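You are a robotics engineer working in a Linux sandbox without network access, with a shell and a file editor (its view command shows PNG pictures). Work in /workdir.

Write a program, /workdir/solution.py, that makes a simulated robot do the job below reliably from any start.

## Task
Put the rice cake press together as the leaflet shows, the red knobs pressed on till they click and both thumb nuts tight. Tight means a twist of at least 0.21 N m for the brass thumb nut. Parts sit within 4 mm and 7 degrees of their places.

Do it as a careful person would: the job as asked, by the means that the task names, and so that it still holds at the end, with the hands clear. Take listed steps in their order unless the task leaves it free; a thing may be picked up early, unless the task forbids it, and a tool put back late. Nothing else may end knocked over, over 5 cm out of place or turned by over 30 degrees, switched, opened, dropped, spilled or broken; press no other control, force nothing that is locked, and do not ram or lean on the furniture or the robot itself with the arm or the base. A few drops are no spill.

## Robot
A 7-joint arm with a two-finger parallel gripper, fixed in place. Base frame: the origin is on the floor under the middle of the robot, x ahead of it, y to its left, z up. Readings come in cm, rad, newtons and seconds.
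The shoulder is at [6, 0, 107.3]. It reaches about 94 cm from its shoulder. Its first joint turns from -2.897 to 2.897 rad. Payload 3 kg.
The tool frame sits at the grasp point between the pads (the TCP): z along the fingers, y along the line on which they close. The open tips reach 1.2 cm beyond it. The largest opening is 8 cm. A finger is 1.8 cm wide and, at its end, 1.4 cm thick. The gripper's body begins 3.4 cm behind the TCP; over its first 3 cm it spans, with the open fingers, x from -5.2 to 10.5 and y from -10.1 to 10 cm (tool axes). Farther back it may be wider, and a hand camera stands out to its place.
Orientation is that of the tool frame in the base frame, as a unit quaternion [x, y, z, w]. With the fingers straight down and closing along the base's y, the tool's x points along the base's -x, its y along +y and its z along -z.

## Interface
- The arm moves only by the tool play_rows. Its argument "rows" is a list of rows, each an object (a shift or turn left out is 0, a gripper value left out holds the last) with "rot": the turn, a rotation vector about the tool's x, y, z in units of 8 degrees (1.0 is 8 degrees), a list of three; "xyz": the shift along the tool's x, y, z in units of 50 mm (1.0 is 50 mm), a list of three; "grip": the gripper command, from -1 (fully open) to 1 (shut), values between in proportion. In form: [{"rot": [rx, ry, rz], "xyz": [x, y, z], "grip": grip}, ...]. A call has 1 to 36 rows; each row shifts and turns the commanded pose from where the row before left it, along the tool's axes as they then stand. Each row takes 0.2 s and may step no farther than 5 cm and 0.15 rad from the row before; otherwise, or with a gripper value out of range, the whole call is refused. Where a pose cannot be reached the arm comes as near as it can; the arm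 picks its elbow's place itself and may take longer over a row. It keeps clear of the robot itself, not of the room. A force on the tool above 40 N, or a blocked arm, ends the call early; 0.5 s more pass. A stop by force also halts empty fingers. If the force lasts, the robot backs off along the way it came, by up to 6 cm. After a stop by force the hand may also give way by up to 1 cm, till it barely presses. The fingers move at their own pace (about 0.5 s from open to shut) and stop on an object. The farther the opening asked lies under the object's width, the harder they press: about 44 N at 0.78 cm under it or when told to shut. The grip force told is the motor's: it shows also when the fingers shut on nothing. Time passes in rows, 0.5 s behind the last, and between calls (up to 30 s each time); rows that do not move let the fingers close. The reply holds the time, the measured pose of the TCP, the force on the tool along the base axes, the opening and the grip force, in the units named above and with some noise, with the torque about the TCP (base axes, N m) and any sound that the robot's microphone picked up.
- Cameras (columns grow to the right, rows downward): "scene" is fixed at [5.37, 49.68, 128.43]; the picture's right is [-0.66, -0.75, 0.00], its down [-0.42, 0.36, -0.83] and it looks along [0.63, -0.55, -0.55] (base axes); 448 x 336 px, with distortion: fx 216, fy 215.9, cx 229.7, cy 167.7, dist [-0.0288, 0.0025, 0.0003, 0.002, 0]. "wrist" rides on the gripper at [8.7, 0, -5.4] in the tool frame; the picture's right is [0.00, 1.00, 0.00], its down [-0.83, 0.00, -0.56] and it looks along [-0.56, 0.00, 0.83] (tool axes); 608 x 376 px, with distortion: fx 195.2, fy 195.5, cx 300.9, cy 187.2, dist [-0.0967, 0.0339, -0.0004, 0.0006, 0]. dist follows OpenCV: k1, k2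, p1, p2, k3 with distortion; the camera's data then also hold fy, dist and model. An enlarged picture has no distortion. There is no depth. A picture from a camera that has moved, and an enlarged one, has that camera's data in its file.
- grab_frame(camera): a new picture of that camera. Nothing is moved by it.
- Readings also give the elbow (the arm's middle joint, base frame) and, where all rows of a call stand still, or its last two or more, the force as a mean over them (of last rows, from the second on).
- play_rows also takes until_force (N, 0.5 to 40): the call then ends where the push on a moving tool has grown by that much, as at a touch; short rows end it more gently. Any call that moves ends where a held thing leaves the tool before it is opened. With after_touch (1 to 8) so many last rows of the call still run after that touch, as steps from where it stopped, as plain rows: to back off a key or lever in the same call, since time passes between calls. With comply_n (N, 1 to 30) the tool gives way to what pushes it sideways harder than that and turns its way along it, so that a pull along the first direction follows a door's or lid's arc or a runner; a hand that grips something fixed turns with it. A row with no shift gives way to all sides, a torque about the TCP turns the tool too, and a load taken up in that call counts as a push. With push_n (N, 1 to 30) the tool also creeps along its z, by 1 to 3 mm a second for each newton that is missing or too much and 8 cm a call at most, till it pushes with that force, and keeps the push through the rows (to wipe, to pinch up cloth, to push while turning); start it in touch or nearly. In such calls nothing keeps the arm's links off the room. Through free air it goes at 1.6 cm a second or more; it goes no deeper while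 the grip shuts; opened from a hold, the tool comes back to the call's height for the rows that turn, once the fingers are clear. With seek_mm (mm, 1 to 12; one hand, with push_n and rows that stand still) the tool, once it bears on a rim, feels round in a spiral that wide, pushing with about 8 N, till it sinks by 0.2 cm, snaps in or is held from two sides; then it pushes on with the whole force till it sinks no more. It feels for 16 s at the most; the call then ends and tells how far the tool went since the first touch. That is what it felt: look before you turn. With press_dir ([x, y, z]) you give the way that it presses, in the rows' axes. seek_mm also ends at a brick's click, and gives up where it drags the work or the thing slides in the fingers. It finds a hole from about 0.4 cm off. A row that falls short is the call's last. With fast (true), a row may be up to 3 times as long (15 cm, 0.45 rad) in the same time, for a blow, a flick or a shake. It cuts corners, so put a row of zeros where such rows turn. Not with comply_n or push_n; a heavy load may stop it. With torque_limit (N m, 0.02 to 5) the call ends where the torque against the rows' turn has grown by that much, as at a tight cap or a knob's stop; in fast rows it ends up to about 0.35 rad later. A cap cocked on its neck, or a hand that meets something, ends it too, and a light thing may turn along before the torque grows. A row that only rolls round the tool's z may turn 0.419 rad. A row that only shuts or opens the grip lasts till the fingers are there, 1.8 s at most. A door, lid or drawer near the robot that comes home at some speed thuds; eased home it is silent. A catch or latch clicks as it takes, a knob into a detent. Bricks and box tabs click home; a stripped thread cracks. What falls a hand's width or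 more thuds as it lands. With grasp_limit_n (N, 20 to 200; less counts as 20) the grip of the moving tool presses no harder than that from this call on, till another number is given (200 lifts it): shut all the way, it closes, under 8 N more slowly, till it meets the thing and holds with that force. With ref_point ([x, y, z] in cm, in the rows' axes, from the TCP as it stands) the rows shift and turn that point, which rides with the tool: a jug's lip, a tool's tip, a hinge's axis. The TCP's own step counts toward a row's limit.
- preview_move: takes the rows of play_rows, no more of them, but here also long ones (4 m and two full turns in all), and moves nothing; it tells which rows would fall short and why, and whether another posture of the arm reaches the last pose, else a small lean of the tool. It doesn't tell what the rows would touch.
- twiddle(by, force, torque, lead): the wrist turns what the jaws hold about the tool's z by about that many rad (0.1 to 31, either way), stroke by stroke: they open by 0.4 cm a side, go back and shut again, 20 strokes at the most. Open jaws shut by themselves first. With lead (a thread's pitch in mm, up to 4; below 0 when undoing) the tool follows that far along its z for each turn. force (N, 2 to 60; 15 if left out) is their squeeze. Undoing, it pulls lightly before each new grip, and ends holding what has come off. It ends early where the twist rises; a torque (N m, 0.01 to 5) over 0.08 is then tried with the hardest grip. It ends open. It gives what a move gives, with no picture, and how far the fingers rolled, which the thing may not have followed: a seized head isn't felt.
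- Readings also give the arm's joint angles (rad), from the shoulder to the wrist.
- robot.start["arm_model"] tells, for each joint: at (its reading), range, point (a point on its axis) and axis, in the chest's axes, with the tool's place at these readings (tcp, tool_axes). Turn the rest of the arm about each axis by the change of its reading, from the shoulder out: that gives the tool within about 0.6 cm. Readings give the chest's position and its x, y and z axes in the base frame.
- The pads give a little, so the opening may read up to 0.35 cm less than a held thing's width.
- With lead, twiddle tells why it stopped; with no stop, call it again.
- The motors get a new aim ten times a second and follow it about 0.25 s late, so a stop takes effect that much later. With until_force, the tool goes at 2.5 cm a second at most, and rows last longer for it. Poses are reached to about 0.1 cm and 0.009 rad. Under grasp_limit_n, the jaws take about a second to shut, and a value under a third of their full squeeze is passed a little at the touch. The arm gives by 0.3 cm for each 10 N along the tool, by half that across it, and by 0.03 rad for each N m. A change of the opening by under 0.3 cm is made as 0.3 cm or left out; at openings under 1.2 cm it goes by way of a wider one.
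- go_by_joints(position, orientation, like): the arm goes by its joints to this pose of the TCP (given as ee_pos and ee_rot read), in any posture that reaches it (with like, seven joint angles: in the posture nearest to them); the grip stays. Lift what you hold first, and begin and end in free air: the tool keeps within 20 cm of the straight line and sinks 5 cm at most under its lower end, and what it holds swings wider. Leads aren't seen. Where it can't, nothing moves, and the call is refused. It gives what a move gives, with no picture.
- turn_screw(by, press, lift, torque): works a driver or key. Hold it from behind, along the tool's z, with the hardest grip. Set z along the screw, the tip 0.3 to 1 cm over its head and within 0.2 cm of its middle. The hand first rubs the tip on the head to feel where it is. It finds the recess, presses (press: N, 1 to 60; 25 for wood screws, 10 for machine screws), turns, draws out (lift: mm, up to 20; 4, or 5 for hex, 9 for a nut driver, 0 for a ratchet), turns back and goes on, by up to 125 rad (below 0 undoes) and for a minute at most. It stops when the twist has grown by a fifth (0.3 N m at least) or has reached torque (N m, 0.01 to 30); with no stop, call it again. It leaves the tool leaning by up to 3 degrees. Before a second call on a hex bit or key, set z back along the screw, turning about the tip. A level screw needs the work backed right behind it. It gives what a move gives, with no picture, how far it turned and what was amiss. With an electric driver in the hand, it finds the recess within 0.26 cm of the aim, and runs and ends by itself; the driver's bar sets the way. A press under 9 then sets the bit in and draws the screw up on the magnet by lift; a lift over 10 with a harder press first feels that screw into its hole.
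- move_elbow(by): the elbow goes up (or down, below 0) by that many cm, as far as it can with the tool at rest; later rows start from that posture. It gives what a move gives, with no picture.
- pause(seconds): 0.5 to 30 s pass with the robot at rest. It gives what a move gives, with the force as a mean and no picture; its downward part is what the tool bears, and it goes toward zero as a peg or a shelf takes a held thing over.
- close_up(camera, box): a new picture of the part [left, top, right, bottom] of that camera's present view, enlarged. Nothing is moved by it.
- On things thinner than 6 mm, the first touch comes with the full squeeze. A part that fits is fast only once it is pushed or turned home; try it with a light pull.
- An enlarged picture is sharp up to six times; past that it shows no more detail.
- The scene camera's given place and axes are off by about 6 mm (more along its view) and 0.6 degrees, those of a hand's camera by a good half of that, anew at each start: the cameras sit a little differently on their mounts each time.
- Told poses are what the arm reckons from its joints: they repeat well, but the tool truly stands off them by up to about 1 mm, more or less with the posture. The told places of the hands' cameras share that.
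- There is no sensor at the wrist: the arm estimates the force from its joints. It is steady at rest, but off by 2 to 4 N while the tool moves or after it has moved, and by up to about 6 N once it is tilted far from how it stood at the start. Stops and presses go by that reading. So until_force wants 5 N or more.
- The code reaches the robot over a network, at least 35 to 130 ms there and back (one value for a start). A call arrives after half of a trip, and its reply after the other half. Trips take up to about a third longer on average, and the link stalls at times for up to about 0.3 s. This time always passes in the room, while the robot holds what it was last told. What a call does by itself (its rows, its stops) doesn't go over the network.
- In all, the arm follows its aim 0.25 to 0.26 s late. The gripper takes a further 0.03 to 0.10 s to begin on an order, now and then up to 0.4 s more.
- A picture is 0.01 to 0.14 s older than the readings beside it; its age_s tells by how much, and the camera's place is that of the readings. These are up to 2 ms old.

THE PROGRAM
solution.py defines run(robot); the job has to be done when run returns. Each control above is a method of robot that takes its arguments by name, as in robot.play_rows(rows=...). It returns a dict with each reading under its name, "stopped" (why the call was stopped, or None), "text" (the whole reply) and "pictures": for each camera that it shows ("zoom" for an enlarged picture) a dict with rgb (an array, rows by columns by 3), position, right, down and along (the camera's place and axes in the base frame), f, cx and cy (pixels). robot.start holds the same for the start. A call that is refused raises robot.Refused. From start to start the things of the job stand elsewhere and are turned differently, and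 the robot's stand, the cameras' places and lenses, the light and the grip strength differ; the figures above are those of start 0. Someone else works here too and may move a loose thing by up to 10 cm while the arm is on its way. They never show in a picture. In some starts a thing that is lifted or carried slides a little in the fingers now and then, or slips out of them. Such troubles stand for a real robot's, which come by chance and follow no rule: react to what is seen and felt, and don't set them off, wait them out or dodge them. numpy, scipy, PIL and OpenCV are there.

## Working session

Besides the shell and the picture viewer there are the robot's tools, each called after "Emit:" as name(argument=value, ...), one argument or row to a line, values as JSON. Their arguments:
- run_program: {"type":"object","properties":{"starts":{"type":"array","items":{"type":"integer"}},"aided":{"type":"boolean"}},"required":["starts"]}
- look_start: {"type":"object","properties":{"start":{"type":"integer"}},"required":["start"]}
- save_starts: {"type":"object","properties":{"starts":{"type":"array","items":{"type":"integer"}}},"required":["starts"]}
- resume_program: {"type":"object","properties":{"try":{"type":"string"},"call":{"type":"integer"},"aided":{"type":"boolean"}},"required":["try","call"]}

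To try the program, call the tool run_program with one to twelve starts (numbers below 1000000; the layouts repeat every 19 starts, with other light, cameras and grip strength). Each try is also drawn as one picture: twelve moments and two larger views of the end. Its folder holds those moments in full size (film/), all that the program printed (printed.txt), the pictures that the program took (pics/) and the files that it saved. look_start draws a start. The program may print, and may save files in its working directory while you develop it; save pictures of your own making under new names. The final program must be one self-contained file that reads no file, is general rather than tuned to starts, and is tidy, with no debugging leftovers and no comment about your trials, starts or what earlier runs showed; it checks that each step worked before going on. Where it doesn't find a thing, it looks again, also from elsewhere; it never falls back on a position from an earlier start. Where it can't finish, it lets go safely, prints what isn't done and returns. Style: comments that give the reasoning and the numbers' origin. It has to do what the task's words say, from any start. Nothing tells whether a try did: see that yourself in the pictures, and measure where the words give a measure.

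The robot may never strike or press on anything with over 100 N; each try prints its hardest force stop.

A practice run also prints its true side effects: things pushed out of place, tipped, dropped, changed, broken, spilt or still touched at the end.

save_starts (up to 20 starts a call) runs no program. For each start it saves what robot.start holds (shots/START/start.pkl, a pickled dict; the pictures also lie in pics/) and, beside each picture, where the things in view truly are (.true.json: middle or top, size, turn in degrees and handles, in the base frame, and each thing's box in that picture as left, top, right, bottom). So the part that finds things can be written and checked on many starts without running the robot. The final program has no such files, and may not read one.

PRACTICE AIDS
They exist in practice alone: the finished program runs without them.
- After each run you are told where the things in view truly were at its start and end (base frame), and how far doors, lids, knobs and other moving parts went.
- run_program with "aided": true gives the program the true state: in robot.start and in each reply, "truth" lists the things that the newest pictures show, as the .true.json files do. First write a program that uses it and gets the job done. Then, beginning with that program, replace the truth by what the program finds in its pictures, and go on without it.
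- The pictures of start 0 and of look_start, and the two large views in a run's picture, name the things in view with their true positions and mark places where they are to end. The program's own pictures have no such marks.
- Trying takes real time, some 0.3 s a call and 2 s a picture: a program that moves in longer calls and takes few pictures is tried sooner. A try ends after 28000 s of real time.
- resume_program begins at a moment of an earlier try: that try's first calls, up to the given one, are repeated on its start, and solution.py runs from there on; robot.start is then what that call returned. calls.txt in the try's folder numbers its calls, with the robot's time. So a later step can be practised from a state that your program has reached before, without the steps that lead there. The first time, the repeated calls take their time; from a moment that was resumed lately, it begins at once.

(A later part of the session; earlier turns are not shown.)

```bash
cd /workdir; ls; wc -l src/*; cat src/10_head.py src/20_view.py src/40_fit.py
```

```text
dev
pics
runs
shots
solution.py
src
src_bak1
src_bak2
src_bak3
src_bak4
src_bak5
src_bak6
start0
states
v
   171 src/10_head.py
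   195 src/20_view.py
   211 src/40_fit.py
   134 src/45_find.py
   175 src/47_fallen.py
   191 src/50_room.py
   181 src/55_grasps.py
   243 src/60_arm.py
   307 src/70_scout.py
   504 src/80_job.py
  2312 total
"""Puts the rice cake press together as its leaflet shows.

Lengths are in cm, angles in degrees unless said otherwise, places in the base frame. The parts'
sizes were measured in enlarged pictures; where the parts lie is always found by looking.
"""
import copy
import functools
import itertools

import cv2
import numpy as np
from scipy import ndimage
from scipy.optimize import least_squares
from scipy.spatial import cKDTree
from scipy.spatial.transform import Rotation

X, Y, UP = np.eye(3)
TABLE = 73.0                                # height of the work table's top
SHOULDER = np.array([6.0, 0.0, 107.3])

# A part's own frame has its origin in the middle of its underside, z up and x along a bar.
POST_X = (-15.2, 15.2)
POSTS = np.outer(POST_X, X)
CUP_X = (-10.2, -3.4, 3.4, 10.2)
# flat parts: length, width, thickness, holes as (place along the bar, radius)
SLABS = {
    "base": (35.0, 8.5, 1.3, []),
    "plate": (33.6, 6.0, 1.0, [(x, 0.465) for x in POST_X] + [(x, 2.447) for x in CUP_X]),
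    "press bar": (33.6, 3.2, 1.2, [(x, 0.88) for x in POST_X] + [(x, 0.49) for x in CUP_X]),
    "top bar": (33.6, 2.4, 1.2, [(x, 0.475) for x in POST_X]),
    "holder": (10.0, 4.0, 1.2, []),
}
# round parts: their steps from the foot up, as (radius, height of the step's top)
TURNED = {
    "ring": [(2.39, 2.4)],
    "tamper": [(2.12, 1.6), (0.9, 5.0), (0.4, 7.4)],
    "tube": [(0.8, 10.5)],
    "knob": [(1.09, 1.9)],
    "nut": [(0.8, 0.6), (1.43, 1.6)],
    "post": [(0.4, 16.2)],                  # measured from the base's underside
    "peg": [(0.4, 4.0)],                    # a tube stands on each of the holder's two, 6 cm apart
}
# the same in section: (radius, height) of the corners, anticlockwise round the material
SECTIONS = {
    "ring": [(2.19, 0.0), (2.39, 0.0), (2.39, 2.4), (2.19, 2.4)],
    "tamper": [(0.0, 0.0), (1.92, 0.0), (2.12, 0.2), (2.12, 1.6), (0.9, 1.6), (0.9, 5.0), (0.4, 5.0), (0.4, 7.15),
               (0.2, 7.4), (0.0, 7.4)],
    "tube": [(0.46, 0.0), (0.8, 0.0), (0.8, 10.5), (0.46, 10.5)],
    "knob": [(0.4, 0.0), (1.09, 0.0), (1.09, 1.55), (0.99, 1.8), (0.74, 1.9), (0.0, 1.9), (0.0, 1.2), (0.4, 1.2)],
    "nut": [(0.4, 0.0), (0.8, 0.0), (0.8, 0.6), (1.43, 0.6), (1.43, 1.6), (0.4, 1.6)],
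}
REVERSIBLE = ("ring", "tube", *SLABS)       # these are the same either way up
# where each part is taken: the height of the fingertips over its foot
TIPS = {"plate": 0.25, "press bar": 0.25, "top bar": 0.25, "knob": 0.3, "nut": 0.45,
        "ring": 1.2,                        # the tips stay over the plate, which is 1 cm thick
        "tamper": 3.35,                     # by the shaft, with the pin's tip clear of the palm
        "tube": 8.0}                        # near its top, since the post will stand out of it
# The leaflet's steps: the part, its places along the base, and the heights of its foot over the
# table at which it meets what it goes onto and at which it is home. At 14 cm a post's thread ends
# in the shoulder of its shank.
STEPS = {
    "plate": ((0.0,), (16.2, 14.0), 1.3),
    "ring": (CUP_X, (2.3,), 1.3),
    "tamper": (CUP_X, (3.7,), 1.3),
    "tube": (POST_X, (16.2, 14.0), 2.3),
    "press bar": ((0.0,), (16.2, 12.8, 8.7), 6.3),
    "knob": (CUP_X, (8.7,), 7.5),
    "top bar": ((0.0,), (16.2, 14.0), 12.8),
    "nut": (POST_X, (16.2,), 14.0),
}


def heading(yaw):
    return np.array([np.cos(np.radians(yaw)), np.sin(np.radians(yaw)), 0.0])


def bearing(vector):
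    return float(np.degrees(np.arctan2(vector[1], vector[0])))


def azimuth(p):
    return bearing(p - SHOULDER)


def about_z(yaw):
    return Rotation.from_rotvec(np.multiply.outer(np.radians(yaw), UP))


def wrap(angle, low=-180.0, period=360.0):
    return (angle - low) % period + low


def at_height(p, z):
    return np.array([p[0], p[1], z], float)


def flat_distance(a, b):
    return float(np.hypot(a[0] - b[0], a[1] - b[1]))


def height_of(kind):
    return SLABS[kind][2] if kind in SLABS else TURNED[kind][-1][1]


def width_of(kind, tips=None):
    """How wide a part is for fingers that reach down to `tips` over its foot."""
    if kind in SLABS:
        return SLABS[kind][1]
    return 2 * max(radius for radius, top in TURNED[kind] if top > (TIPS[kind] if tips is None else tips))


def hand_down(yaw, tilt=0.0):
    """Fingers down. The camera looks toward `yaw`; `tilt` swings the fingertips that way."""
    return about_z(yaw) * Rotation.from_rotvec(np.multiply.outer(np.radians(180.0 - tilt), [0.0, 1.0, 0.0]))


class Pose:
    """A place and a turn."""

    def __init__(self, place=(0.0, 0.0, 0.0), turn=Rotation.identity()):
        self.place = np.array(place, float)
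        self.turn = turn

    def __mul__(self, other):
        return Pose(self.apply(other.place), self.turn * other.turn)

    def apply(self, points):
        return np.asarray(points) @ self.turn.as_matrix().T + self.place

    def inv(self):
        return Pose(-self.turn.inv().apply(self.place), self.turn.inv())

    def shifted(self, by):
        return Pose(self.place + by, self.turn)

    def nudged(self, twist):
        """Shifted and turned in its own axes by six numbers (cm and rad)."""
        return self * Pose(twist[:3], Rotation.from_rotvec(twist[3:]))

    def axis(self, index):
        return self.turn.as_matrix()[:, index]

    @property
    def yaw(self):
        """Read off the y axis, which stays level when the hand tilts."""
        return wrap(bearing(self.axis(1)) - 90.0)

    @property
    def tilt(self):
        return float(np.degrees(np.arcsin(self.axis(2) @ heading(self.yaw))))


def standing(place, yaw=0.0):
    return Pose(place, about_z(yaw))


def leaning(angle):
    return Pose(turn=Rotation.from_rotvec(angle * Y, degrees=True))


def middle_of(kind, pose):
    return pose.apply(height_of(kind) / 2 * UP)


def turned_over(kind, pose):
    return pose * leaning(180.0).shifted(height_of(kind) * UP)


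def spun(pose, y):
    """The pose, turned about its own z until its y lies as nearly as it can along `y`."""
    return pose * standing(np.zeros(3), bearing(pose.turn.inv().apply(y)) - 90.0)


# ---------------------------------------------------------------- pictures

# Colour mixes that are zero on the table's wood in light or shade, once a picture is divided by
# the wood's colour. Being linear, they keep an edge where it is under blur.
WHITE = np.array([-1.0, 0.0, 1.0], np.float32)
GREEN = np.array([-1.0, 1.0, 0.0], np.float32)
RED = -GREEN
YELLOW = np.array([0.5, 0.5, -1.0], np.float32)
BRIGHT = np.array([1.0, 1.0, 1.0], np.float32) / 3
ANY = np.zeros(3, np.float32)               # stands for a change of any colour, either way
COLOURS = {"base": "pale", "plate": "green", "ring": "pale", "tamper": "pale", "tube": "pale", "press bar": "yellow",
           "knob": "red", "top bar": "brown", "nut": "yellow", "holder": "brown"}
PALM_EDGE = (2.6, 0.0, -3.2)                # in the tool frame, with 2 mm to spare


def sample(image, pixels):
    pixels = np.clip(pixels, -9, 9999).astype(np.float32)
    return cv2.remap(image, pixels[..., 0], pixels[..., 1], cv2.INTER_LINEAR, borderMode=cv2.BORDER_REPLICATE)


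def told_pose(picture):
    axes = np.stack([picture[name] for name in ("right", "down", "along")], 1)
    return Pose(picture["position"], Rotation.from_matrix(axes))


def wood_colour(rgb):
    """The table's colour in a picture: the commonest brown."""
    px = cv2.blur(np.asarray(rgb, np.float32), (3, 3))[::3, ::3].reshape(-1, 3) + 1.0
    hue = np.log(px[:, :2] / px[:, 1:])
    brown = (hue[:, 0] > 0.12) & (hue[:, 0] < 0.6) & (hue[:, 1] > 0.22) & (hue[:, 1] < 0.85) & (px[:, 1] > 40)
    if brown.sum() < 200:
        return np.array([160.0, 120.0, 76.0], np.float32)
    px, hue = px[brown], hue[brown]
    middle = np.median(hue, axis=0)
    for _ in range(4):
        near = np.linalg.norm(hue - middle, axis=1) < 0.06
        if near.any():
            middle = hue[near].mean(axis=0)
    return np.median(px[near] if near.any() else px, axis=0).astype(np.float32)


def exposure(image):
    """How bright the table comes out in this picture, since the camera sets its own exposure."""
    px = image[::4, ::4].reshape(-1, 3)
    bright = px @ BRIGHT
    table = np.ptp(px, axis=1) < 0.12 * bright
    return float(np.clip(np.percentile(bright[table], 60), 0.6, 1.4)) if table.mean() > 0.1 else 1.0


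class Picture:
    """An `image` that is scaled by the table's colour."""

    @property
    def bright(self):
        return self.image @ BRIGHT

    def hue(self, mix):
        """How much of a colour each place has, whatever its light."""
        return (self.image @ mix) / (self.bright + 0.1)

    def neutral(self):
        """White plastic, paper and bare steel."""
        return (self.hue(WHITE) > 0.24) & (np.abs(self.hue(GREEN) - 0.15) < 0.2)

    def brassy(self):
        """Yellow paint and brass, which glints greenish pale."""
        green = self.hue(GREEN)
        return (self.hue(YELLOW) + 1.5 * green > 0.25) & (green < 0.35) & (self.hue(WHITE) < 0.15)

    def coloured(self, colour):
        """Where the picture has one of the parts' `COLOURS`."""
        if colour == "brown":               # a little redder than the table, so it is given by degrees
            return np.clip(self.hue(RED) / 0.12, 0, 1) * ~self.coloured("red")
        if colour in ("red", "green"):
            return self.hue(RED) > 0.6 if colour == "red" else self.hue(GREEN) > 0.45
        return self.brassy() if colour == "yellow" else self.neutral()


class View(Picture):
    """A picture with the pose of its camera (right, down, along)."""

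    def __init__(self, picture, camera, wood, tool=None):
        self.image = np.asarray(picture["rgb"], np.float32) / wood
        self.image /= exposure(self.image)
        self.camera = camera
        self.tool = tool                    # where the hand stood, if the camera rides on it
        self.focal = np.array([picture["f"], picture.get("fy", picture["f"])], float)
        self.centre = np.array([picture["cx"], picture["cy"]], float)
        self.dist = picture.get("dist")

    @property
    def place(self):
        return self.camera.place

    def slopes(self, points):
        d = (points - self.place) @ self.camera.turn.as_matrix()
        return d[..., :2] / np.maximum(d[..., 2:], 1e-3)

    def project(self, points):
        s = self.slopes(points)
        if self.dist is not None:
            s = np.clip(s, -5.0, 5.0)
            k1, k2, p1, p2, _ = self.dist
            x, y = s[..., 0], s[..., 1]
            r2 = x * x + y * y
            k = 1 + k1 * r2 + k2 * r2 * r2
            s = np.stack([x * k + 2 * p1 * x * y + p2 * (r2 + 2 * x * x),
                          y * k + 2 * p2 * x * y + p1 * (r2 + 2 * y * y)], -1)
        return self.centre + self.focal * s

    def grain(self, points):
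        """The size of a pixel at these points."""
        return ((points - self.place) @ self.camera.axis(2)) / self.focal[0]

    def holds(self, points, margin=2.0):
        """Which points lie within the picture's frame, and short of the palm, which fills its lower end."""
        uv, slopes = self.project(points), self.slopes(points)
        size = np.array(self.image.shape[1::-1])
        palm = np.inf if self.tool is None else self.slopes(self.tool.apply(PALM_EDGE))[1]
        return ((uv > margin) & (uv < size - 1 - margin) & (np.abs(slopes) < 2.0)).all(-1) & (slopes[..., 1] < palm)

    def shows(self, points):
        """Which points lie in the picture and above the part of it that the fingers take up."""
        seen = self.holds(points)
        return seen if self.tool is None else seen & (self.slopes(points)[..., 1] < 0.24)

    def colours(self, points):
        """The picture's colours at a two-dimensional array of points."""
        return sample(self.image, self.project(points))


class Plan(Picture):
    """A level plane as seen from straight above, each place from the view most nearly over it."""

    def __init__(self, views, middle, z, half, step):
        self.step = step
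        self.corner = at_height(middle, z) - [half, half, 0.0]
        ticks = np.arange(0.0, 2 * half + step / 2, step, dtype=np.float32)
        self.points = self.corner + np.stack([*np.meshgrid(ticks, ticks), np.zeros((len(ticks),) * 2)], -1)
        self.image = np.ones(self.points.shape, np.float32)
        self.slant = np.full(self.points.shape[:2], np.inf)
        for view in views:
            slant = np.linalg.norm(self.points[..., :2] - view.place[:2], axis=-1) / (view.place[2] - z)
            better = view.shows(self.points) & (slant < self.slant)
            self.image[better] = view.colours(self.points)[better]
            self.slant[better] = slant[better]
        self.seen = np.isfinite(self.slant)

    def point(self, col, row):
        return self.corner + [col * self.step, row * self.step, 0.0]

    def sample(self, field, points):
        cells = (np.asarray(points)[..., :2] - self.corner[:2]) / self.step
        return ndimage.map_coordinates(field.astype(np.float32), [cells[..., 1], cells[..., 0]], order=1)

    def kernel(self, inner, outer):
        n = int(outer / self.step) + 1
        r = np.hypot(*np.mgrid[-n:n + 1, -n:n + 1]) * self.step
        return ((r >= inner) & (r <= outer)).astype(np.uint8)

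    def around(self, field, inner, outer):
        """The mean of a field over a ring about each place."""
        kernel = self.kernel(inner, outer).astype(np.float32)
        return cv2.filter2D(field.astype(np.float32), -1, kernel / kernel.sum())

    def opened(self, mask, radius):
        return cv2.morphologyEx(mask.astype(np.uint8), cv2.MORPH_OPEN, self.kernel(0, radius))

    def closed(self, mask, radius):
        return cv2.morphologyEx(mask.astype(np.uint8), cv2.MORPH_CLOSE, self.kernel(0, radius))

    def peaks(self, score, least, apart):
        """Places and scores of the local maxima; a flat top counts by its middle."""
        score = np.where(self.seen, score, 0).astype(np.float32)
        size = 2 * int(apart / self.step) + 1
        top = (score > least) & (score > cv2.dilate(score, np.ones((size, size), np.uint8)) - 0.02)
        count, labels, _, middles = cv2.connectedComponentsWithStats(top.astype(np.uint8))
        found = sorted(((float(score[labels == i].max()), *middles[i]) for i in range(1, count)), reverse=True)
        kept = []
        for value, col, row in found:
            if all(flat_distance(self.point(col, row), p) > apart for p, _ in kept):
                kept.append((self.point(col, row), value))
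        return kept

    def patches(self, mask):
        """Middle, yaw, length, width and area of each patch of a mask."""
        for outline in cv2.findContours(mask.astype(np.uint8), cv2.RETR_EXTERNAL, cv2.CHAIN_APPROX_SIMPLE)[0]:
            (col, row), (a, b), yaw = cv2.minAreaRect(outline)
            yield (self.point(col, row), yaw if a > b else yaw + 90, (max(a, b) + 1) * self.step,
                   (min(a, b) + 1) * self.step, cv2.contourArea(outline) * self.step ** 2)

    def wood(self):
        return self.seen & (np.abs(self.hue(WHITE)) < 0.22) & (np.abs(self.hue(GREEN)) < 0.22)


# ---------------------------------------------------------------- measuring things by their edges

# An edge is a row of points, each with the edge's direction, the direction across it and the
# colour mix that falls off that way: an array of shape (points, 4, 3) in the part's own frame.

def rim(radius, z, mix=ANY, x=0.0, hole=False):
    angles = np.linspace(0, 2 * np.pi, int(np.clip(30 * radius, 24, 60)), endpoint=False)
    out = np.stack([np.cos(angles), np.sin(angles), 0 * angles], 1)
    return np.stack([radius * out + [x, 0, z], np.cross(UP, out), -out if hole else out, 0 * out + mix], 1)


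def straight(start, end, out, mix=ANY, spacing=0.25):
    start, end = np.array(start, float), np.array(end, float)
    length = np.linalg.norm(end - start)
    points = np.linspace(start, end, max(3, int(length / spacing)))
    return np.stack(np.broadcast_arrays(points, (end - start) / length, np.array(out, float), mix), 1)


def flanks(radius, low, high, eye, mix=ANY):
    """The two outlines of an upright cylinder as seen from `eye`."""
    away = np.hypot(eye[0], eye[1])
    if away < radius + 2.0:
        return np.zeros((0, 4, 3))
    spacing = 0.08 * np.linalg.norm(eye - high * UP) / away     # even in the picture, however steep the view
    outs = [heading(bearing(eye) + side * np.degrees(np.arccos(radius / away))) for side in (-1, 1)]
    return np.vstack([straight(radius * o + low * UP, radius * o + high * UP, o, mix, spacing) for o in outs])


def facing(edges, eye):
    """How far the wall under each point of a top edge is turned to the eye, as a slope."""
    sight = eye - edges[:, 0]
    return (sight * edges[:, 2]).sum(1) / np.abs(sight[:, 2])


def slab_edges(kind, eye):
    length, width, top, holes = SLABS[kind]
    mix = {"plate": GREEN, "press bar": YELLOW}.get(kind, ANY)
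    x, y = length / 2, width / 2
    edges = np.vstack([straight([0.2 - x, s * y, top], [x - 0.2, s * y, top], [0, s, 0], mix, 0.6) for s in (-1, 1)]
                      + [straight([s * x, 0.2 - y, top], [s * x, y - 0.2, top], [s, 0, 0], mix) for s in (-1, 1)])
    # Where a wall shows, its foot makes a second edge close by; so only edges over a hidden wall
    # count. Small holes are dark all over and count whole.
    edges = [edges[facing(edges, eye) < 0.01]]
    for at, radius in holes:
        hole = rim(radius, top, BRIGHT if radius < 1 else mix, at, hole=True)
        edges.append(hole if radius < 1 else hole[facing(hole, eye) < 0.01])
    return np.vstack(edges)


def edges_of(kind, eye):
    """The edges of a part that show from `eye`, which is given in the part's frame."""
    if kind.startswith("fallen "):
        kind = kind[len("fallen "):]
        return box_outline(kind, eye) if kind in SLABS else turned_outline(kind, eye)
    if kind in SLABS:
        return slab_edges(kind, eye)
    if kind == "cup":                       # one of the plate's large holes, from the plate's underside
        return rim(2.447, 1.0, GREEN, hole=True)
    if kind == "pin":                       # all that shows of a tamper under the press bar
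        return np.vstack([rim(0.2, 7.4), rim(0.4, 7.15)])
    if kind == "ring":
        return np.vstack([rim(2.39, 2.4), rim(2.19, 2.4)])
    if kind == "tamper":
        return np.vstack([rim(2.12, 1.6), rim(0.9, 5.0), rim(0.2, 7.4), flanks(2.12, 0.2, 1.5, eye),
                          flanks(0.4, 5.6, 7.0, eye)])
    if kind == "stem":                      # all that shows clearly of a tamper in its ring
        return np.vstack([rim(0.9, 5.0), rim(0.2, 7.4), flanks(0.9, 3.6, 4.9, eye), flanks(0.4, 5.6, 7.0, eye)])
    if kind == "tube":                      # its wall mirrors the table and shows only faintly
        return np.vstack([rim(0.8, 10.41), rim(0.46, 10.41), flanks(0.8, 0.2, 10.2, eye)[::3]])
    if kind == "knob":
        # Its top is rounded by 0.35 cm; the outline lies where the line of sight grazes that.
        crown, foot = rim(0.74, 1.55, RED), rim(1.07, 0.03, RED)
        crown = crown[facing(crown, eye) < 0.02]
        crown[:, 2] -= facing(crown, eye)[:, None] * UP
        crown[:, 2] /= np.linalg.norm(crown[:, 2], axis=1, keepdims=True)
        crown[:, 0] += 0.35 * crown[:, 2]
        return np.vstack([crown, crown, foot[facing(foot, eye) > 0.02], flanks(1.09, 0.1, 1.4, eye, RED)])
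    if kind == "nut":
        return np.vstack([rim(1.4, 1.6), rim(0.4, 1.6, BRIGHT, hole=True)])
    if kind == "wheel":                     # a nut on its post, which fills the hole
        foot = rim(1.45, 0.62, YELLOW)
        return np.vstack([rim(1.42, 1.6), foot[facing(foot, eye) > 0.02], flanks(1.47, 0.7, 1.5, eye, YELLOW)])
    return np.vstack([rim(0.3, 16.2), rim(0.4, 16.1)])      # a post's flat tip and its chamfer


class Trace:
    """The edges of a part at a supposed pose, laid over one picture."""

    def __init__(self, view, kind, pose):
        edges = edges_of(kind, pose.inv().apply(view.place))
        edges = edges[view.holds(pose.apply(edges[:, 0]))]
        self.view, self.points, self.mix = view, edges[:, 0], edges[:, 3]
        self.pixels, along, out = (view.project(pose.apply(self.points + 0.01 * d))
                                   for d in (0, edges[:, 1], edges[:, 2]))
        across = (along - self.pixels)[:, ::-1] * [1, -1]
        across *= np.where((across * (out - self.pixels)).sum(1) < 0, -1, 1)[:, None]
        self.across = across / (np.linalg.norm(across, axis=1)[:, None] + 1e-9)
        self.grain = view.grain(pose.apply(self.points))
        self.found = np.zeros(len(edges), bool)

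    def fall(self, change):
        """How well a change of colour (points, samples, 3) suits each point."""
        signed = np.einsum("psc,pc->ps", change, self.mix)
        return np.where(self.mix.any(1)[:, None], signed, np.linalg.norm(change, axis=2) * 0.6)

    def score(self, pose, shifts, step):
        """For each shift of the part, how much of an edge lies under the points."""
        blur = max(0.8, 0.6 * step / np.median(self.grain))
        image = cv2.GaussianBlur(self.view.image, (0, 0), blur)
        pixels = self.view.project(pose.apply(self.points)[:, None] + shifts)
        side = 1.2 * blur * self.across[:, None]
        fall = self.fall(sample(image, pixels - side) - sample(image, pixels + side))
        return (fall / (np.abs(fall) + 0.2)).sum(0)

    def snap(self, reach):
        """Moves each point to the best edge within `reach` of it, the nearer the better."""
        span = np.maximum(reach / self.grain, 2.5)
        ticks = np.linspace(-1.5, 1.5, 61)
        offsets = span[:, None] * ticks
        profile = sample(self.view.image, self.pixels[:, None] + offsets[..., None] * self.across[:, None])
        sigma = max(0.9 / np.median(span), 0.08) / 0.05
        fall = self.fall(-2.5 * sigma * ndimage.gaussian_filter1d(profile, sigma, axis=1, order=1))
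        peak = (fall >= np.roll(fall, 1, 1)) & (fall > np.roll(fall, -1, 1)) & (np.abs(ticks) <= 1)
        best = (np.sqrt(np.maximum(fall, 0)) * peak * np.exp(-ticks ** 2)).argmax(1).clip(1, 59)
        rows = np.arange(len(best))
        a, b, c = (fall[rows, best + k] for k in (-1, 0, 1))
        between = np.clip((c - a) / (2 * (2 * b - a - c) + 1e-9), -1, 1)
        self.pixels = self.pixels + (span * (ticks[best] + 0.05 * between))[:, None] * self.across
        self.found = peak[rows, best] & (b > 0.05)      # the table's grain stays under 0.05
        return self

    def misses(self, pose):
        """How far each edge that was found lies from the part's own."""
        miss = ((self.view.project(pose.apply(self.points)) - self.pixels) * self.across).sum(1)
        return (miss * self.grain)[self.found]

    def support(self, pose, within=0.025):
        """The share of the part's edges that the picture bears out, to `within` or to a pixel."""
        near = np.abs(self.misses(pose)) < np.maximum(within, self.grain[self.found])
        return near.sum() / max(len(self.points), 20)


def shifts_in(first, second, half, step):
    ticks = np.arange(-half, half + step / 2, step)
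    return (ticks[:, None, None] * first + ticks[None, :, None] * second).reshape(-1, 3)


def fit(views, kind, pose, free, shifts=None, step=0.05, reaches=(0.1, 0.06, 0.04)):
    """Fits a part's edges to pictures; returns its pose and how well they bear it out.

    `free` numbers the shifts and turns (in the part's axes) that may change. `shifts`, spaced by
    `step`, are tried first, since the edges are followed only as far as the first of `reaches`.
    """
    traces = [trace for trace in (Trace(view, kind, pose) for view in views) if len(trace.points) > 10]
    if not traces:
        return pose, 0.0
    if shifts is not None:
        score = sum(trace.score(pose, shifts, step) for trace in traces)
        # Along a plain edge any shift scores alike; the smallest is taken.
        pose = pose.shifted(shifts[(score * (1 - 0.1 * np.linalg.norm(shifts, axis=1))).argmax()])
    basis = np.eye(6)[list(free)]
    for reach in reaches:
        traces = [trace.snap(reach) for trace in (Trace(view, kind, pose) for view in views) if len(trace.points) > 10]
        if sum(trace.found.sum() for trace in traces) < 12:
            return pose, 0.0

        def misses(x):
            # The last terms hold still whatever the edges leave open.
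            moved = pose.nudged(x @ basis)
            return np.concatenate([trace.misses(moved) for trace in traces] + [0.05 * x])

        pose = pose.nudged(least_squares(misses, np.zeros(len(basis)), loss="cauchy", f_scale=reach / 4,
                                         x_scale="jac", max_nfev=8).x @ basis)
    return pose, float(np.mean([trace.support(pose, 0.6 * reaches[-1]) for trace in traces]))


def fit_upright(view, kind, pose, low, high):
    """Fits a part that may have slid along its upright by `low` to `high`; a bar may also lean along its length."""
    shifts = np.outer(np.arange(low, high, 0.05), pose.axis(2))
    if kind not in SLABS:
        return fit([view], kind, pose, (1, 2), shifts)
    leans = np.array([0.0, -3.0, 3.0, -7.0, 7.0])
    fits = [fit([view], kind, pose * leaning(lean), (1, 2, 4), shifts) for lean in leans]
    return fits[int(np.argmax([support for _, support in fits] - 0.03 * np.abs(leans) ** 0.5))]


def calibrate(views, mount, plate):
    """Finds how the camera sits on the hand from pictures of the resting plate taken all round it.

    Returns the mount, the plate's pose and the support of the worst picture.
    """
    basis = np.eye(6)[[0, 1, 5]]

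    def placed(x):
        for view in views:
            view.camera = view.tool * mount.nudged(x[:6])
        return plate.nudged(x[6:] @ basis)

    for reach in (1.4, 0.7, 0.3, 0.15, 0.08):
        placed(np.zeros(9))
        traces = [Trace(view, "plate", plate).snap(reach) for view in views]

        def misses(x):
            moved = placed(x)
            return np.concatenate([trace.misses(moved) for trace in traces] + [0.01 * x])

        x = least_squares(misses, np.zeros(9), loss="cauchy", f_scale=reach / 4, x_scale="jac", max_nfev=15).x
        plate, mount = placed(x), mount.nudged(x[:6])
    return mount, plate, min(trace.support(plate) for trace in traces)
```

```bash
cd /workdir; cat src/50_room.py src/55_grasps.py
```

```text
# ---------------------------------------------------------------- room for the hand

# Boxes round the hand in the tool frame, as two corners; the fingers are added by their opening.
HAND = [((-2.35, -10.1, -5.5), (2.35, 10.1, -3.4)),     # the body, which widens toward the wrist
        ((-2.8, -10.2, -7.5), (2.8, 10.2, -5.5)),
        ((-3.2, -10.4, -12.6), (3.2, 10.4, -7.5)),
        ((-5.2, -1.8, -8.5), (0.0, 1.8, -3.4)),         # a plug's housing
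        ((0.0, -2.1, -10.0), (11.0, 2.1, -3.9)),        # the camera on its stalk
        ((-2.5, -9.0, -19.0), (2.5, 9.0, -12.0))]       # the handle on the last link
LAST_LINK = (4.5, -10.2)                    # its radius, and where along the tool it begins
WRIST = (20.7, 8.8)                         # the wrist lies so far behind the TCP and beside the tool's axis
UPPER_ARM, FOREARM = 32.7, 39.3             # from the arm's model; the forearm's axis lies 12 degrees steeper
ARM_SPAN = (22.5, 71.5)                     # how near and how far from the shoulder the wrist can be
# The last joint allows -119 to 209 degrees between the hand's yaw and its azimuth; near those
# ends the elbow swings out.
TWIST = (-100.0, 190.0)
LEAFLET_LEAN, LEAFLET_TOP = 20.0, 100.0
CORNERS = np.array(list(itertools.product((0, 1), repeat=3)))


def twist(pose):
    return wrap(pose.yaw - azimuth(pose.place), -135.0)


def wrist_of(places, fingers):
    """Where the wrist is for these TCP places and directions of the fingers."""
    behind = places - WRIST[0] * fingers
    inward = SHOULDER - behind
    inward = inward - (inward * fingers).sum(-1, keepdims=True) * fingers
    return behind + WRIST[1] * inward / np.linalg.norm(inward, axis=-1, keepdims=True)


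def span(pose):
    return float(np.linalg.norm(wrist_of(pose.place, pose.axis(2)) - SHOULDER))


def wrist_angles(pose):
    """How far the hand bends down from the forearm, and how far the forearm rolls for a hand that leans
    sideways. The roll is most where the two are in line, and it adds to the twist of the last joint."""
    fingers = pose.axis(2)
    reach = wrist_of(pose.place, fingers) - SHOULDER
    length, out = np.linalg.norm(reach), heading(bearing(reach))
    dip = np.arccos(np.clip((length ** 2 + FOREARM ** 2 - UPPER_ARM ** 2) / (2 * length * FOREARM), -1, 1))
    slope = np.arcsin(reach[2] / length) - dip - np.radians(12.0)
    bend, side = fingers @ (np.sin(slope) * out - np.cos(slope) * UP), fingers @ np.cross(UP, out)
    # The elbow takes up the first 5 degrees by swinging out.
    return np.degrees([np.arcsin(bend), np.arctan2(side - np.clip(side, -0.09, 0.09), max(bend, 1e-3))])


def at_ease(pose):
    """Whether the arm holds this pose with its elbow up and no joint near its end."""
    if not ARM_SPAN[0] < span(pose) < ARM_SPAN[1]:
        return False
    bend, roll = wrist_angles(pose)         # the wrist bends up by 33 degrees at most
    return bend > -25 and abs(roll) < 35 and all(TWIST[0] < twist(pose) + share * roll < TWIST[1] for share in (0, 1))


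def at_a_stretch(pose):
    """Whether the arm holds this pose at all. When it is nearly straight, it can roll about itself
    so that the hand lies in its plane; the last joint's turn is then reckoned from that plane."""
    inward = pose.inv().apply(SHOULDER)
    return at_ease(pose) or (60.0 < span(pose) < ARM_SPAN[1] + 0.3 and -110 < wrap(bearing(inward), -135.0) < 212
                             and -125 < twist(pose) < 215)


def within_reach(pose, spare=0.0):
    """The pose, drawn toward the robot as far as the arm needs."""
    for _ in range(60):
        if span(pose) <= ARM_SPAN[1] - spare:
            break
        pose = pose.shifted(-0.5 * heading(azimuth(pose.place)))
    return pose


def finger_boxes(opening):
    """A finger is 1.4 cm thick at its end and about 2.6 cm at its root."""
    return [((-x, side * opening / 2, z0), (x, side * (opening / 2 + thick), z1))
            for side in (-1, 1) for x, thick, z0, z1 in ((0.95, 1.4, -1.0, 1.2), (1.1, 2.6, -3.4, -1.0))]


def shell(kind):
    """Points on the outside of a part, close enough that no finger fits between them."""
    if kind in TURNED:
        lows = [0.0] + [top for _, top in TURNED[kind]]
        return np.array([radius * heading(angle) + z * UP for (radius, top), low in zip(TURNED[kind], lows)
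                         for z in np.linspace(top, low, int(top - low) + 2)
                         for angle in np.linspace(0, 360, max(6, int(9 * radius)), endpoint=False)])
    length, width, top, _ = SLABS[kind]
    points = [[x, y, top] for x in np.linspace(-length / 2, length / 2, int(length) + 1)
              for y in np.linspace(-width / 2, width / 2, int(width / 1.5) + 1)]
    points += (CORNERS[::2] * [length, width, 0] - [length / 2, width / 2, 0]).tolist()
    uprights = {"base": ("post", POST_X), "holder": ("peg", (-3.0, 3.0))}.get(kind, (None, ()))
    return np.vstack([points] + [shell(uprights[0]) + [x, 0, 0] for x in uprights[1]])


SHELLS = {kind: shell(kind) for kind in [*SLABS, *TURNED]}


def corners_of(boxes):
    return np.array(boxes, float)[:, CORNERS, np.arange(3)].reshape(-1, 3)


class Thing:
    """A part, where it was last seen."""

    def __init__(self, kind, pose, score=1.0):
        self.kind, self.pose, self.score = kind, pose, score
        self.fitted = kind == "base"        # whether it is part of the press
        self.fallen = False                 # whether it lies other than upright on the table

    def points(self):
        return self.pose.apply(SHELLS[self.kind])


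class Room:
    """What stands on the table. All of it rises from the table, so a hand that is clear of it at
    some pose is also clear on the way straight down to that pose."""

    def __init__(self):
        self.things = []
        self.leaflet = None                 # the pose of its foot, and its width
        self.clutter = np.zeros((0, 3))
        self.table = None

    def loose(self, kind):
        return [thing for thing in self.things if thing.kind == kind and not thing.fitted]

    def without(self, things):
        room = copy.copy(self)
        room.things = [thing for thing in self.things if thing not in things]
        return room

    def points(self):
        return np.vstack([thing.points() for thing in self.things] + [self.clutter, self.leaflet_edges()])

    def leaflet_edges(self):
        if self.leaflet is None:
            return np.zeros((0, 3))
        (foot, width), rise = self.leaflet, LEAFLET_TOP - TABLE
        side, top = width / 2 * X, rise * (UP + np.tan(np.radians(LEAFLET_LEAN)) * Y)
        corners = [-side, top - side, top + side, side]
        return foot.apply(np.vstack([np.linspace(a, b, 36) for a, b in zip(corners, corners[1:])]))

    def leaflet_gap(self, points):
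        """The distance of points from the leaflet, taken as a wedge with its prop behind it."""
        if self.leaflet is None:
            return np.full(points.shape[:-1], np.inf)
        (foot, width), lean = self.leaflet, np.radians(LEAFLET_LEAN)
        x, y, z = np.moveaxis(foot.inv().apply(points), -1, 0)
        return np.max([z * np.sin(lean) - y * np.cos(lean), np.abs(x) - width / 2, z + TABLE - LEAFLET_TOP, y - 20.0], axis=0)

    def gaps(self, poses, boxes, arm=True):
        """For each pose of the tool, the least distance (up to 5 cm) of its boxes from the room.

        With `arm`, the arm's last links count too, and so does the table.
        """
        places = np.array([pose.place for pose in poses])
        turns = np.array([pose.turn.as_matrix() for pose in poses])
        boxes = np.sort(np.array(boxes, float), axis=1)
        corners = corners_of(boxes) @ turns.transpose(0, 2, 1) + places[:, None]
        gap = np.minimum(self.leaflet_gap(corners).min(1), 5.0)
        points = self.points()
        if arm:
            gap = np.minimum(gap, corners[..., 2].min(1) - TABLE)
            # The wrist and the forearm, as balls of 6.5 cm on the way to the shoulder.
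            wrist = wrist_of(places, turns[..., 2])
            back = (SHOULDER - wrist) / np.linalg.norm(SHOULDER - wrist, axis=1, keepdims=True)
            for ball in (places - WRIST[0] * turns[..., 2], wrist, wrist + 7 * back, wrist + 14 * back):
                if len(points):
                    gap = np.minimum(gap, cKDTree(points).query(ball)[0] - 6.5)
                gap = np.minimum(gap, self.leaflet_gap(ball) - 6.5)
        low, high = corners.min((0, 1)) - 5.0, corners.max((0, 1)) + 5.0
        points = points[((points > low) & (points < high)).all(1)]
        if not len(points):
            return gap
        local = ((points - places[:, None]) @ turns).astype(np.float32).transpose(2, 0, 1).copy()
        for first, last in boxes.astype(np.float32):
            out = [np.maximum(np.maximum(first[i] - local[i], local[i] - last[i]), 0) for i in range(3)]
            gap = np.minimum(gap, np.sqrt((out[0] ** 2 + out[1] ** 2 + out[2] ** 2).min(1)))
        if arm:
            beside = np.maximum(np.hypot(local[0], local[1]) - LAST_LINK[0], 0)
            gap = np.minimum(gap, np.hypot(beside, np.maximum(local[2] - LAST_LINK[1], 0)).min(1))
        return gap

    def hides(self, place, eye):
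        """Whether the leaflet or the press stands in the line of sight from `eye` to `place`."""
        sight = np.linspace(place, eye, 80)
        press = [thing.points() for thing in self.things if thing.fitted]
        return self.leaflet_gap(sight).min() < 0 or bool(press and cKDTree(np.vstack(press)).query(sight)[0].min() < 0.9)


# ---------------------------------------------------------------- choosing how to hold a part

TILTS = (0, -8, -15, -22, -30, 8, 15)       # of the hand, in the order of liking
FAR_TILTS = (21, -38, -45, -52)             # for parts in a corner or at the end of the arm's reach


def tilts_for(kind):
    """The tilts at which a part can be fitted. A nut is turned about the fingers' axis."""
    return (0,) if kind in SLABS or kind == "nut" else TILTS


def tips_under(tilt):
    """How far the fingertips reach below the TCP: they end 1.2 cm beyond it and 0.9 cm to each side."""
    return 1.2 * np.cos(np.radians(tilt)) + 0.9 * abs(np.sin(np.radians(tilt)))


def hold_for(kind, tilt, short=0.0, higher=0.0):
    """The pose of a part in the tool frame when it is taken at this tilt, the TCP `short` of its axis."""
    return Pose([-short * np.sign(tilt), 0.0, TIPS[kind] + higher + tips_under(tilt)], hand_down(0.0, tilt)).inv()


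def gape(kind):
    """How far the fingers open for a part. Bars lie close together; a tamper's disc is wider anyway."""
    return width_of(kind) + (0.8 if kind in SLABS else 1.2)


def lowest(kind, seat, again=False):
    """A tube is let go a little over its seat, since the post would meet the palm; `again`, it is held nearer its top."""
    return seat.shifted((2.0 if again else 2.6) * UP) if kind == "tube" else seat


def marks_for(room, kind, tools):
    """How much room the hand has to take or leave a part at each of these poses; below 0 it is too tight."""
    # Beside a bar the fingers open no more than there is room for.
    boxes = finger_boxes(width_of(kind) - 0.4 if kind in SLABS else gape(kind))
    hand, fingers = room.gaps(tools, HAND), room.gaps(tools, boxes, arm=False)
    return np.minimum(np.minimum(hand - 0.45, 3 * (fingers - 0.15)), 1.5)


def best_pose(room, kind, pose, hold, twisted=45.0, allowed=at_ease):
    """The tool's pose with the most room for a part so held at `pose`, and its mark.

    A round part may face any way, a bar two.
    """
    yaws = pose.yaw + np.arange(0.0, 360.0, 180.0 if kind in SLABS else 6.0)
    tools = [tool for tool in (standing(pose.place, yaw) * hold.inv() for yaw in yaws) if allowed(tool)]
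    if not tools:
        return None, -9.0
    marks = marks_for(room, kind, tools)
    # Among equals: an arm that is not quite stretched, and a twist near the one it has.
    liking = [0.2 * min(ARM_SPAN[1] - span(tool), 2.0) - abs(twist(tool) - twisted) / 1500 for tool in tools]
    best = int(np.argmax(np.where(marks > 0, marks + liking, marks - 1)))
    return tools[best], float(marks[best])


def grasp_for_seat(room, thing, seat, twisted=45.0):
    """A grasp with which the part can also go to its seat, or None."""
    kind, room = thing.kind, room.without([thing])
    options = []
    for tilt in () if thing.fallen else tilts_for(kind):
        hold = hold_for(kind, tilt)
        grasp, mark = best_pose(room, kind, thing.pose, hold, twisted)
        if mark > 0 and kind not in SLABS:
            mark = min(mark, best_pose(room, kind, lowest(kind, seat), hold)[1])
        if mark > 0:
            options.append((mark - abs(tilt) / 30, grasp))
        if mark > 0.6:
            break
    return max(options, key=lambda option: option[0])[1] if options else None


def over_table(tool):
    """How much lower the tool could be before the hand or the fingertips come too near the table."""
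    hand, fingers = (tool.apply(corners_of(boxes))[:, 2].min() - TABLE for boxes in (HAND, finger_boxes(4.0)))
    return min(hand - 0.6, fingers - 0.12)


def set_down(kind, hold):
    """How to put a part so held on the table: the pose of the spot in the tool frame, and the part's lean.

    Let go at up to 38 degrees, a part rocks onto its foot, and a tube at up to 8. If the hand cannot
    tilt far enough for that, the part is laid on its side, to be gripped anew.
    """
    fingers = hold.inv().axis(2)
    tilt = np.degrees(np.arctan2(fingers[0], -fingers[2]))
    upright, lying = range(0, 4 if kind == "tube" else 31, 3), range(107 if kind == "tamper" else 90, 120, 3)
    for lean in (0,) if kind in SLABS else (*upright, *lying):
        part = leaning(np.copysign(lean, tilt))
        tool = part.shifted(-part.apply(SHELLS[kind])[:, 2].min() * UP) * hold.inv()
        if abs(abs(tilt) - lean) < 68 and over_table(tool.shifted(TABLE * UP)) > 0:
            return tool.inv(), lean
    return hold, np.inf


@functools.lru_cache(None)
def holds_across(kind):
    """All ways to hold a part with the fingers closing across its axis, each with the lean it would be left at."""
    middle = {"tamper": 3.9, "tube": 8.8, "nut": 1.1}.get(kind, height_of(kind) / 2) * UP
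    holds = []
    for tilt, beyond in itertools.product((0,) if kind in SLABS else range(-180, 180, 5), (0.0, 0.3, 0.6, 0.85)):
        hold = Pose(middle - hand_down(0.0, tilt).apply(beyond * UP), hand_down(0.0, tilt)).inv()
        if hold.apply(SHELLS[kind])[:, 2].min() > -3.0 and (abs(tilt) <= 90 or kind not in REVERSIBLE):
            holds.append((hold, set_down(kind, hold)[1] + 5 * beyond))      # a deep grip is worth a few degrees
    return sorted((option for option in holds if option[1] < np.inf), key=lambda option: option[1])


def fallen_grasp(room, thing, most=np.inf):
    """A grasp on a fallen part from which it can be turned as far upright as may be, or None.

    With it the part can be left at a lean of `most` or less.
    """
    kind, room = thing.kind, room.without([thing])
    poses = [thing.pose, turned_over(kind, thing.pose)][:1 + (kind in REVERSIBLE)]
    if kind not in SLABS:
        poses = [spun(pose, np.cross(UP, pose.axis(2))) for pose in poses]
    poses = [pose * standing(np.zeros(3), yaw) for pose in poses for yaw in range(0, 360, 180 if kind in SLABS else 15)]
    poses = [pose for pose in poses if abs(pose.axis(1)[2]) < 0.4]          # the wide hand cannot lean far sideways
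    best, grasp = -np.inf, None
    for hold, lean in holds_across(kind):
        if 0.6 - lean / 20 < best or lean > most:
            break
        tools = [tool for tool in (pose * hold.inv() for pose in poses)
                 if tool.axis(2)[2] < -0.6 and over_table(tool) > 0 and at_ease(tool)]
        for tool, mark in zip(tools, marks_for(room, kind, tools) if tools else []):
            worth = min(mark, 0.6) - lean / 20 - abs(tool.axis(1)[2]) - abs(tool.tilt) / 300
            if mark > 0 and worth > best:
                best, grasp = worth, tool
    return grasp


def any_grasp(room, thing, twisted=45.0, bold=True):
    """A grasp that will do for moving the part on the table, or None.

    A full grip from an easy posture comes first. Failing that, and if `bold`, the arm stretches, and
    the pads take the part off their middle or higher up: a tamper by its pin, others by their upper half.
    """
    if thing.fallen:
        return fallen_grasp(room, thing)
    kind, room = thing.kind, room.without([thing])
    high = {"tamper": 1.9, "ring": 0.3, "knob": 0.4, "nut": 0.3}.get(kind, 0.0)
    awkward = [(0.0, 0.0), (0.5, 0.0), (-0.5, 0.0), (0.0, high), (0.6, high), (-0.5, high), (1.1, 0.0)]
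    for allowed, offsets in [(at_ease, awkward[:1]), (at_a_stretch, awkward)][:1 + bold]:
        options = []
        for tilt, (short, higher) in itertools.product((0,) if kind in SLABS else TILTS + FAR_TILTS, offsets):
            grasp, mark = best_pose(room, kind, thing.pose, hold_for(kind, tilt, short, higher), twisted, allowed)
            if mark > 0:
                ease = min(mark, 0.8) + 0.5 * min(ARM_SPAN[1] - span(grasp), 1.5)
                if ease > 1.5:
                    return grasp
                options.append((ease - abs(tilt) / 90 - abs(short) / 3 - 0.1 * (higher > 0), grasp))
        if options:
            return max(options, key=lambda option: option[0])[1]
    return None


def drags_for(room, thing):
    """Ways to draw a part into the open with shut fingertips on its top, best first, as (tool's pose, shift)."""
    room, points, middle = room.without([thing]), thing.points(), middle_of(thing.kind, thing.pose)
    near = points[np.linalg.norm((points - middle)[:, :2], axis=1) < 2.6]
    top = near[near[:, 2] > near[:, 2].max() - 0.15].mean(0)
    others = cKDTree(room.points())

    def openness(way):
        gaps = [min(others.query(points + far * way)[0].min(), room.leaflet_gap(points + far * way).min(),
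                    depth_in(room.table, middle + far * way) - 3.0, 8.0) for far in (1.0, 2.0, 4.0, 6.0, 12.0, 18.0)]
        return 3 * min(gaps[:4]) + np.mean(gaps) - (flat_distance(middle, SHOULDER) > 70) * 3.0 * way @ heading(azimuth(middle))

    for way, length in itertools.product(sorted(map(heading, range(0, 360, 15)), key=openness, reverse=True), (6.0, 2.0)):
        # A part that rolls falls behind the fingertips, so they begin on its far side.
        tools = [Pose(top - 0.3 * way + tips_under(tilt) * UP, hand_down(yaw, tilt))
                 for tilt in TILTS + FAR_TILTS for yaw in range(0, 360, 15)]
        tools = [tool for tool in tools if at_a_stretch(tool) and at_a_stretch(tool.shifted(length * way))]
        if tools:
            gaps = np.min([room.gaps([tool.shifted(far * way) for tool in tools], HAND + finger_boxes(0.0))
                           for far in np.arange(0.0, length + 1, 2.0)], axis=0)
            liking = np.minimum(gaps, 1.0) - [abs(tool.tilt) / 100 for tool in tools]
            best = int(np.argmax(np.where(gaps > 0.25, liking, -9)))
            if gaps[best] > 0.25:
                yield tools[best], length * way
```

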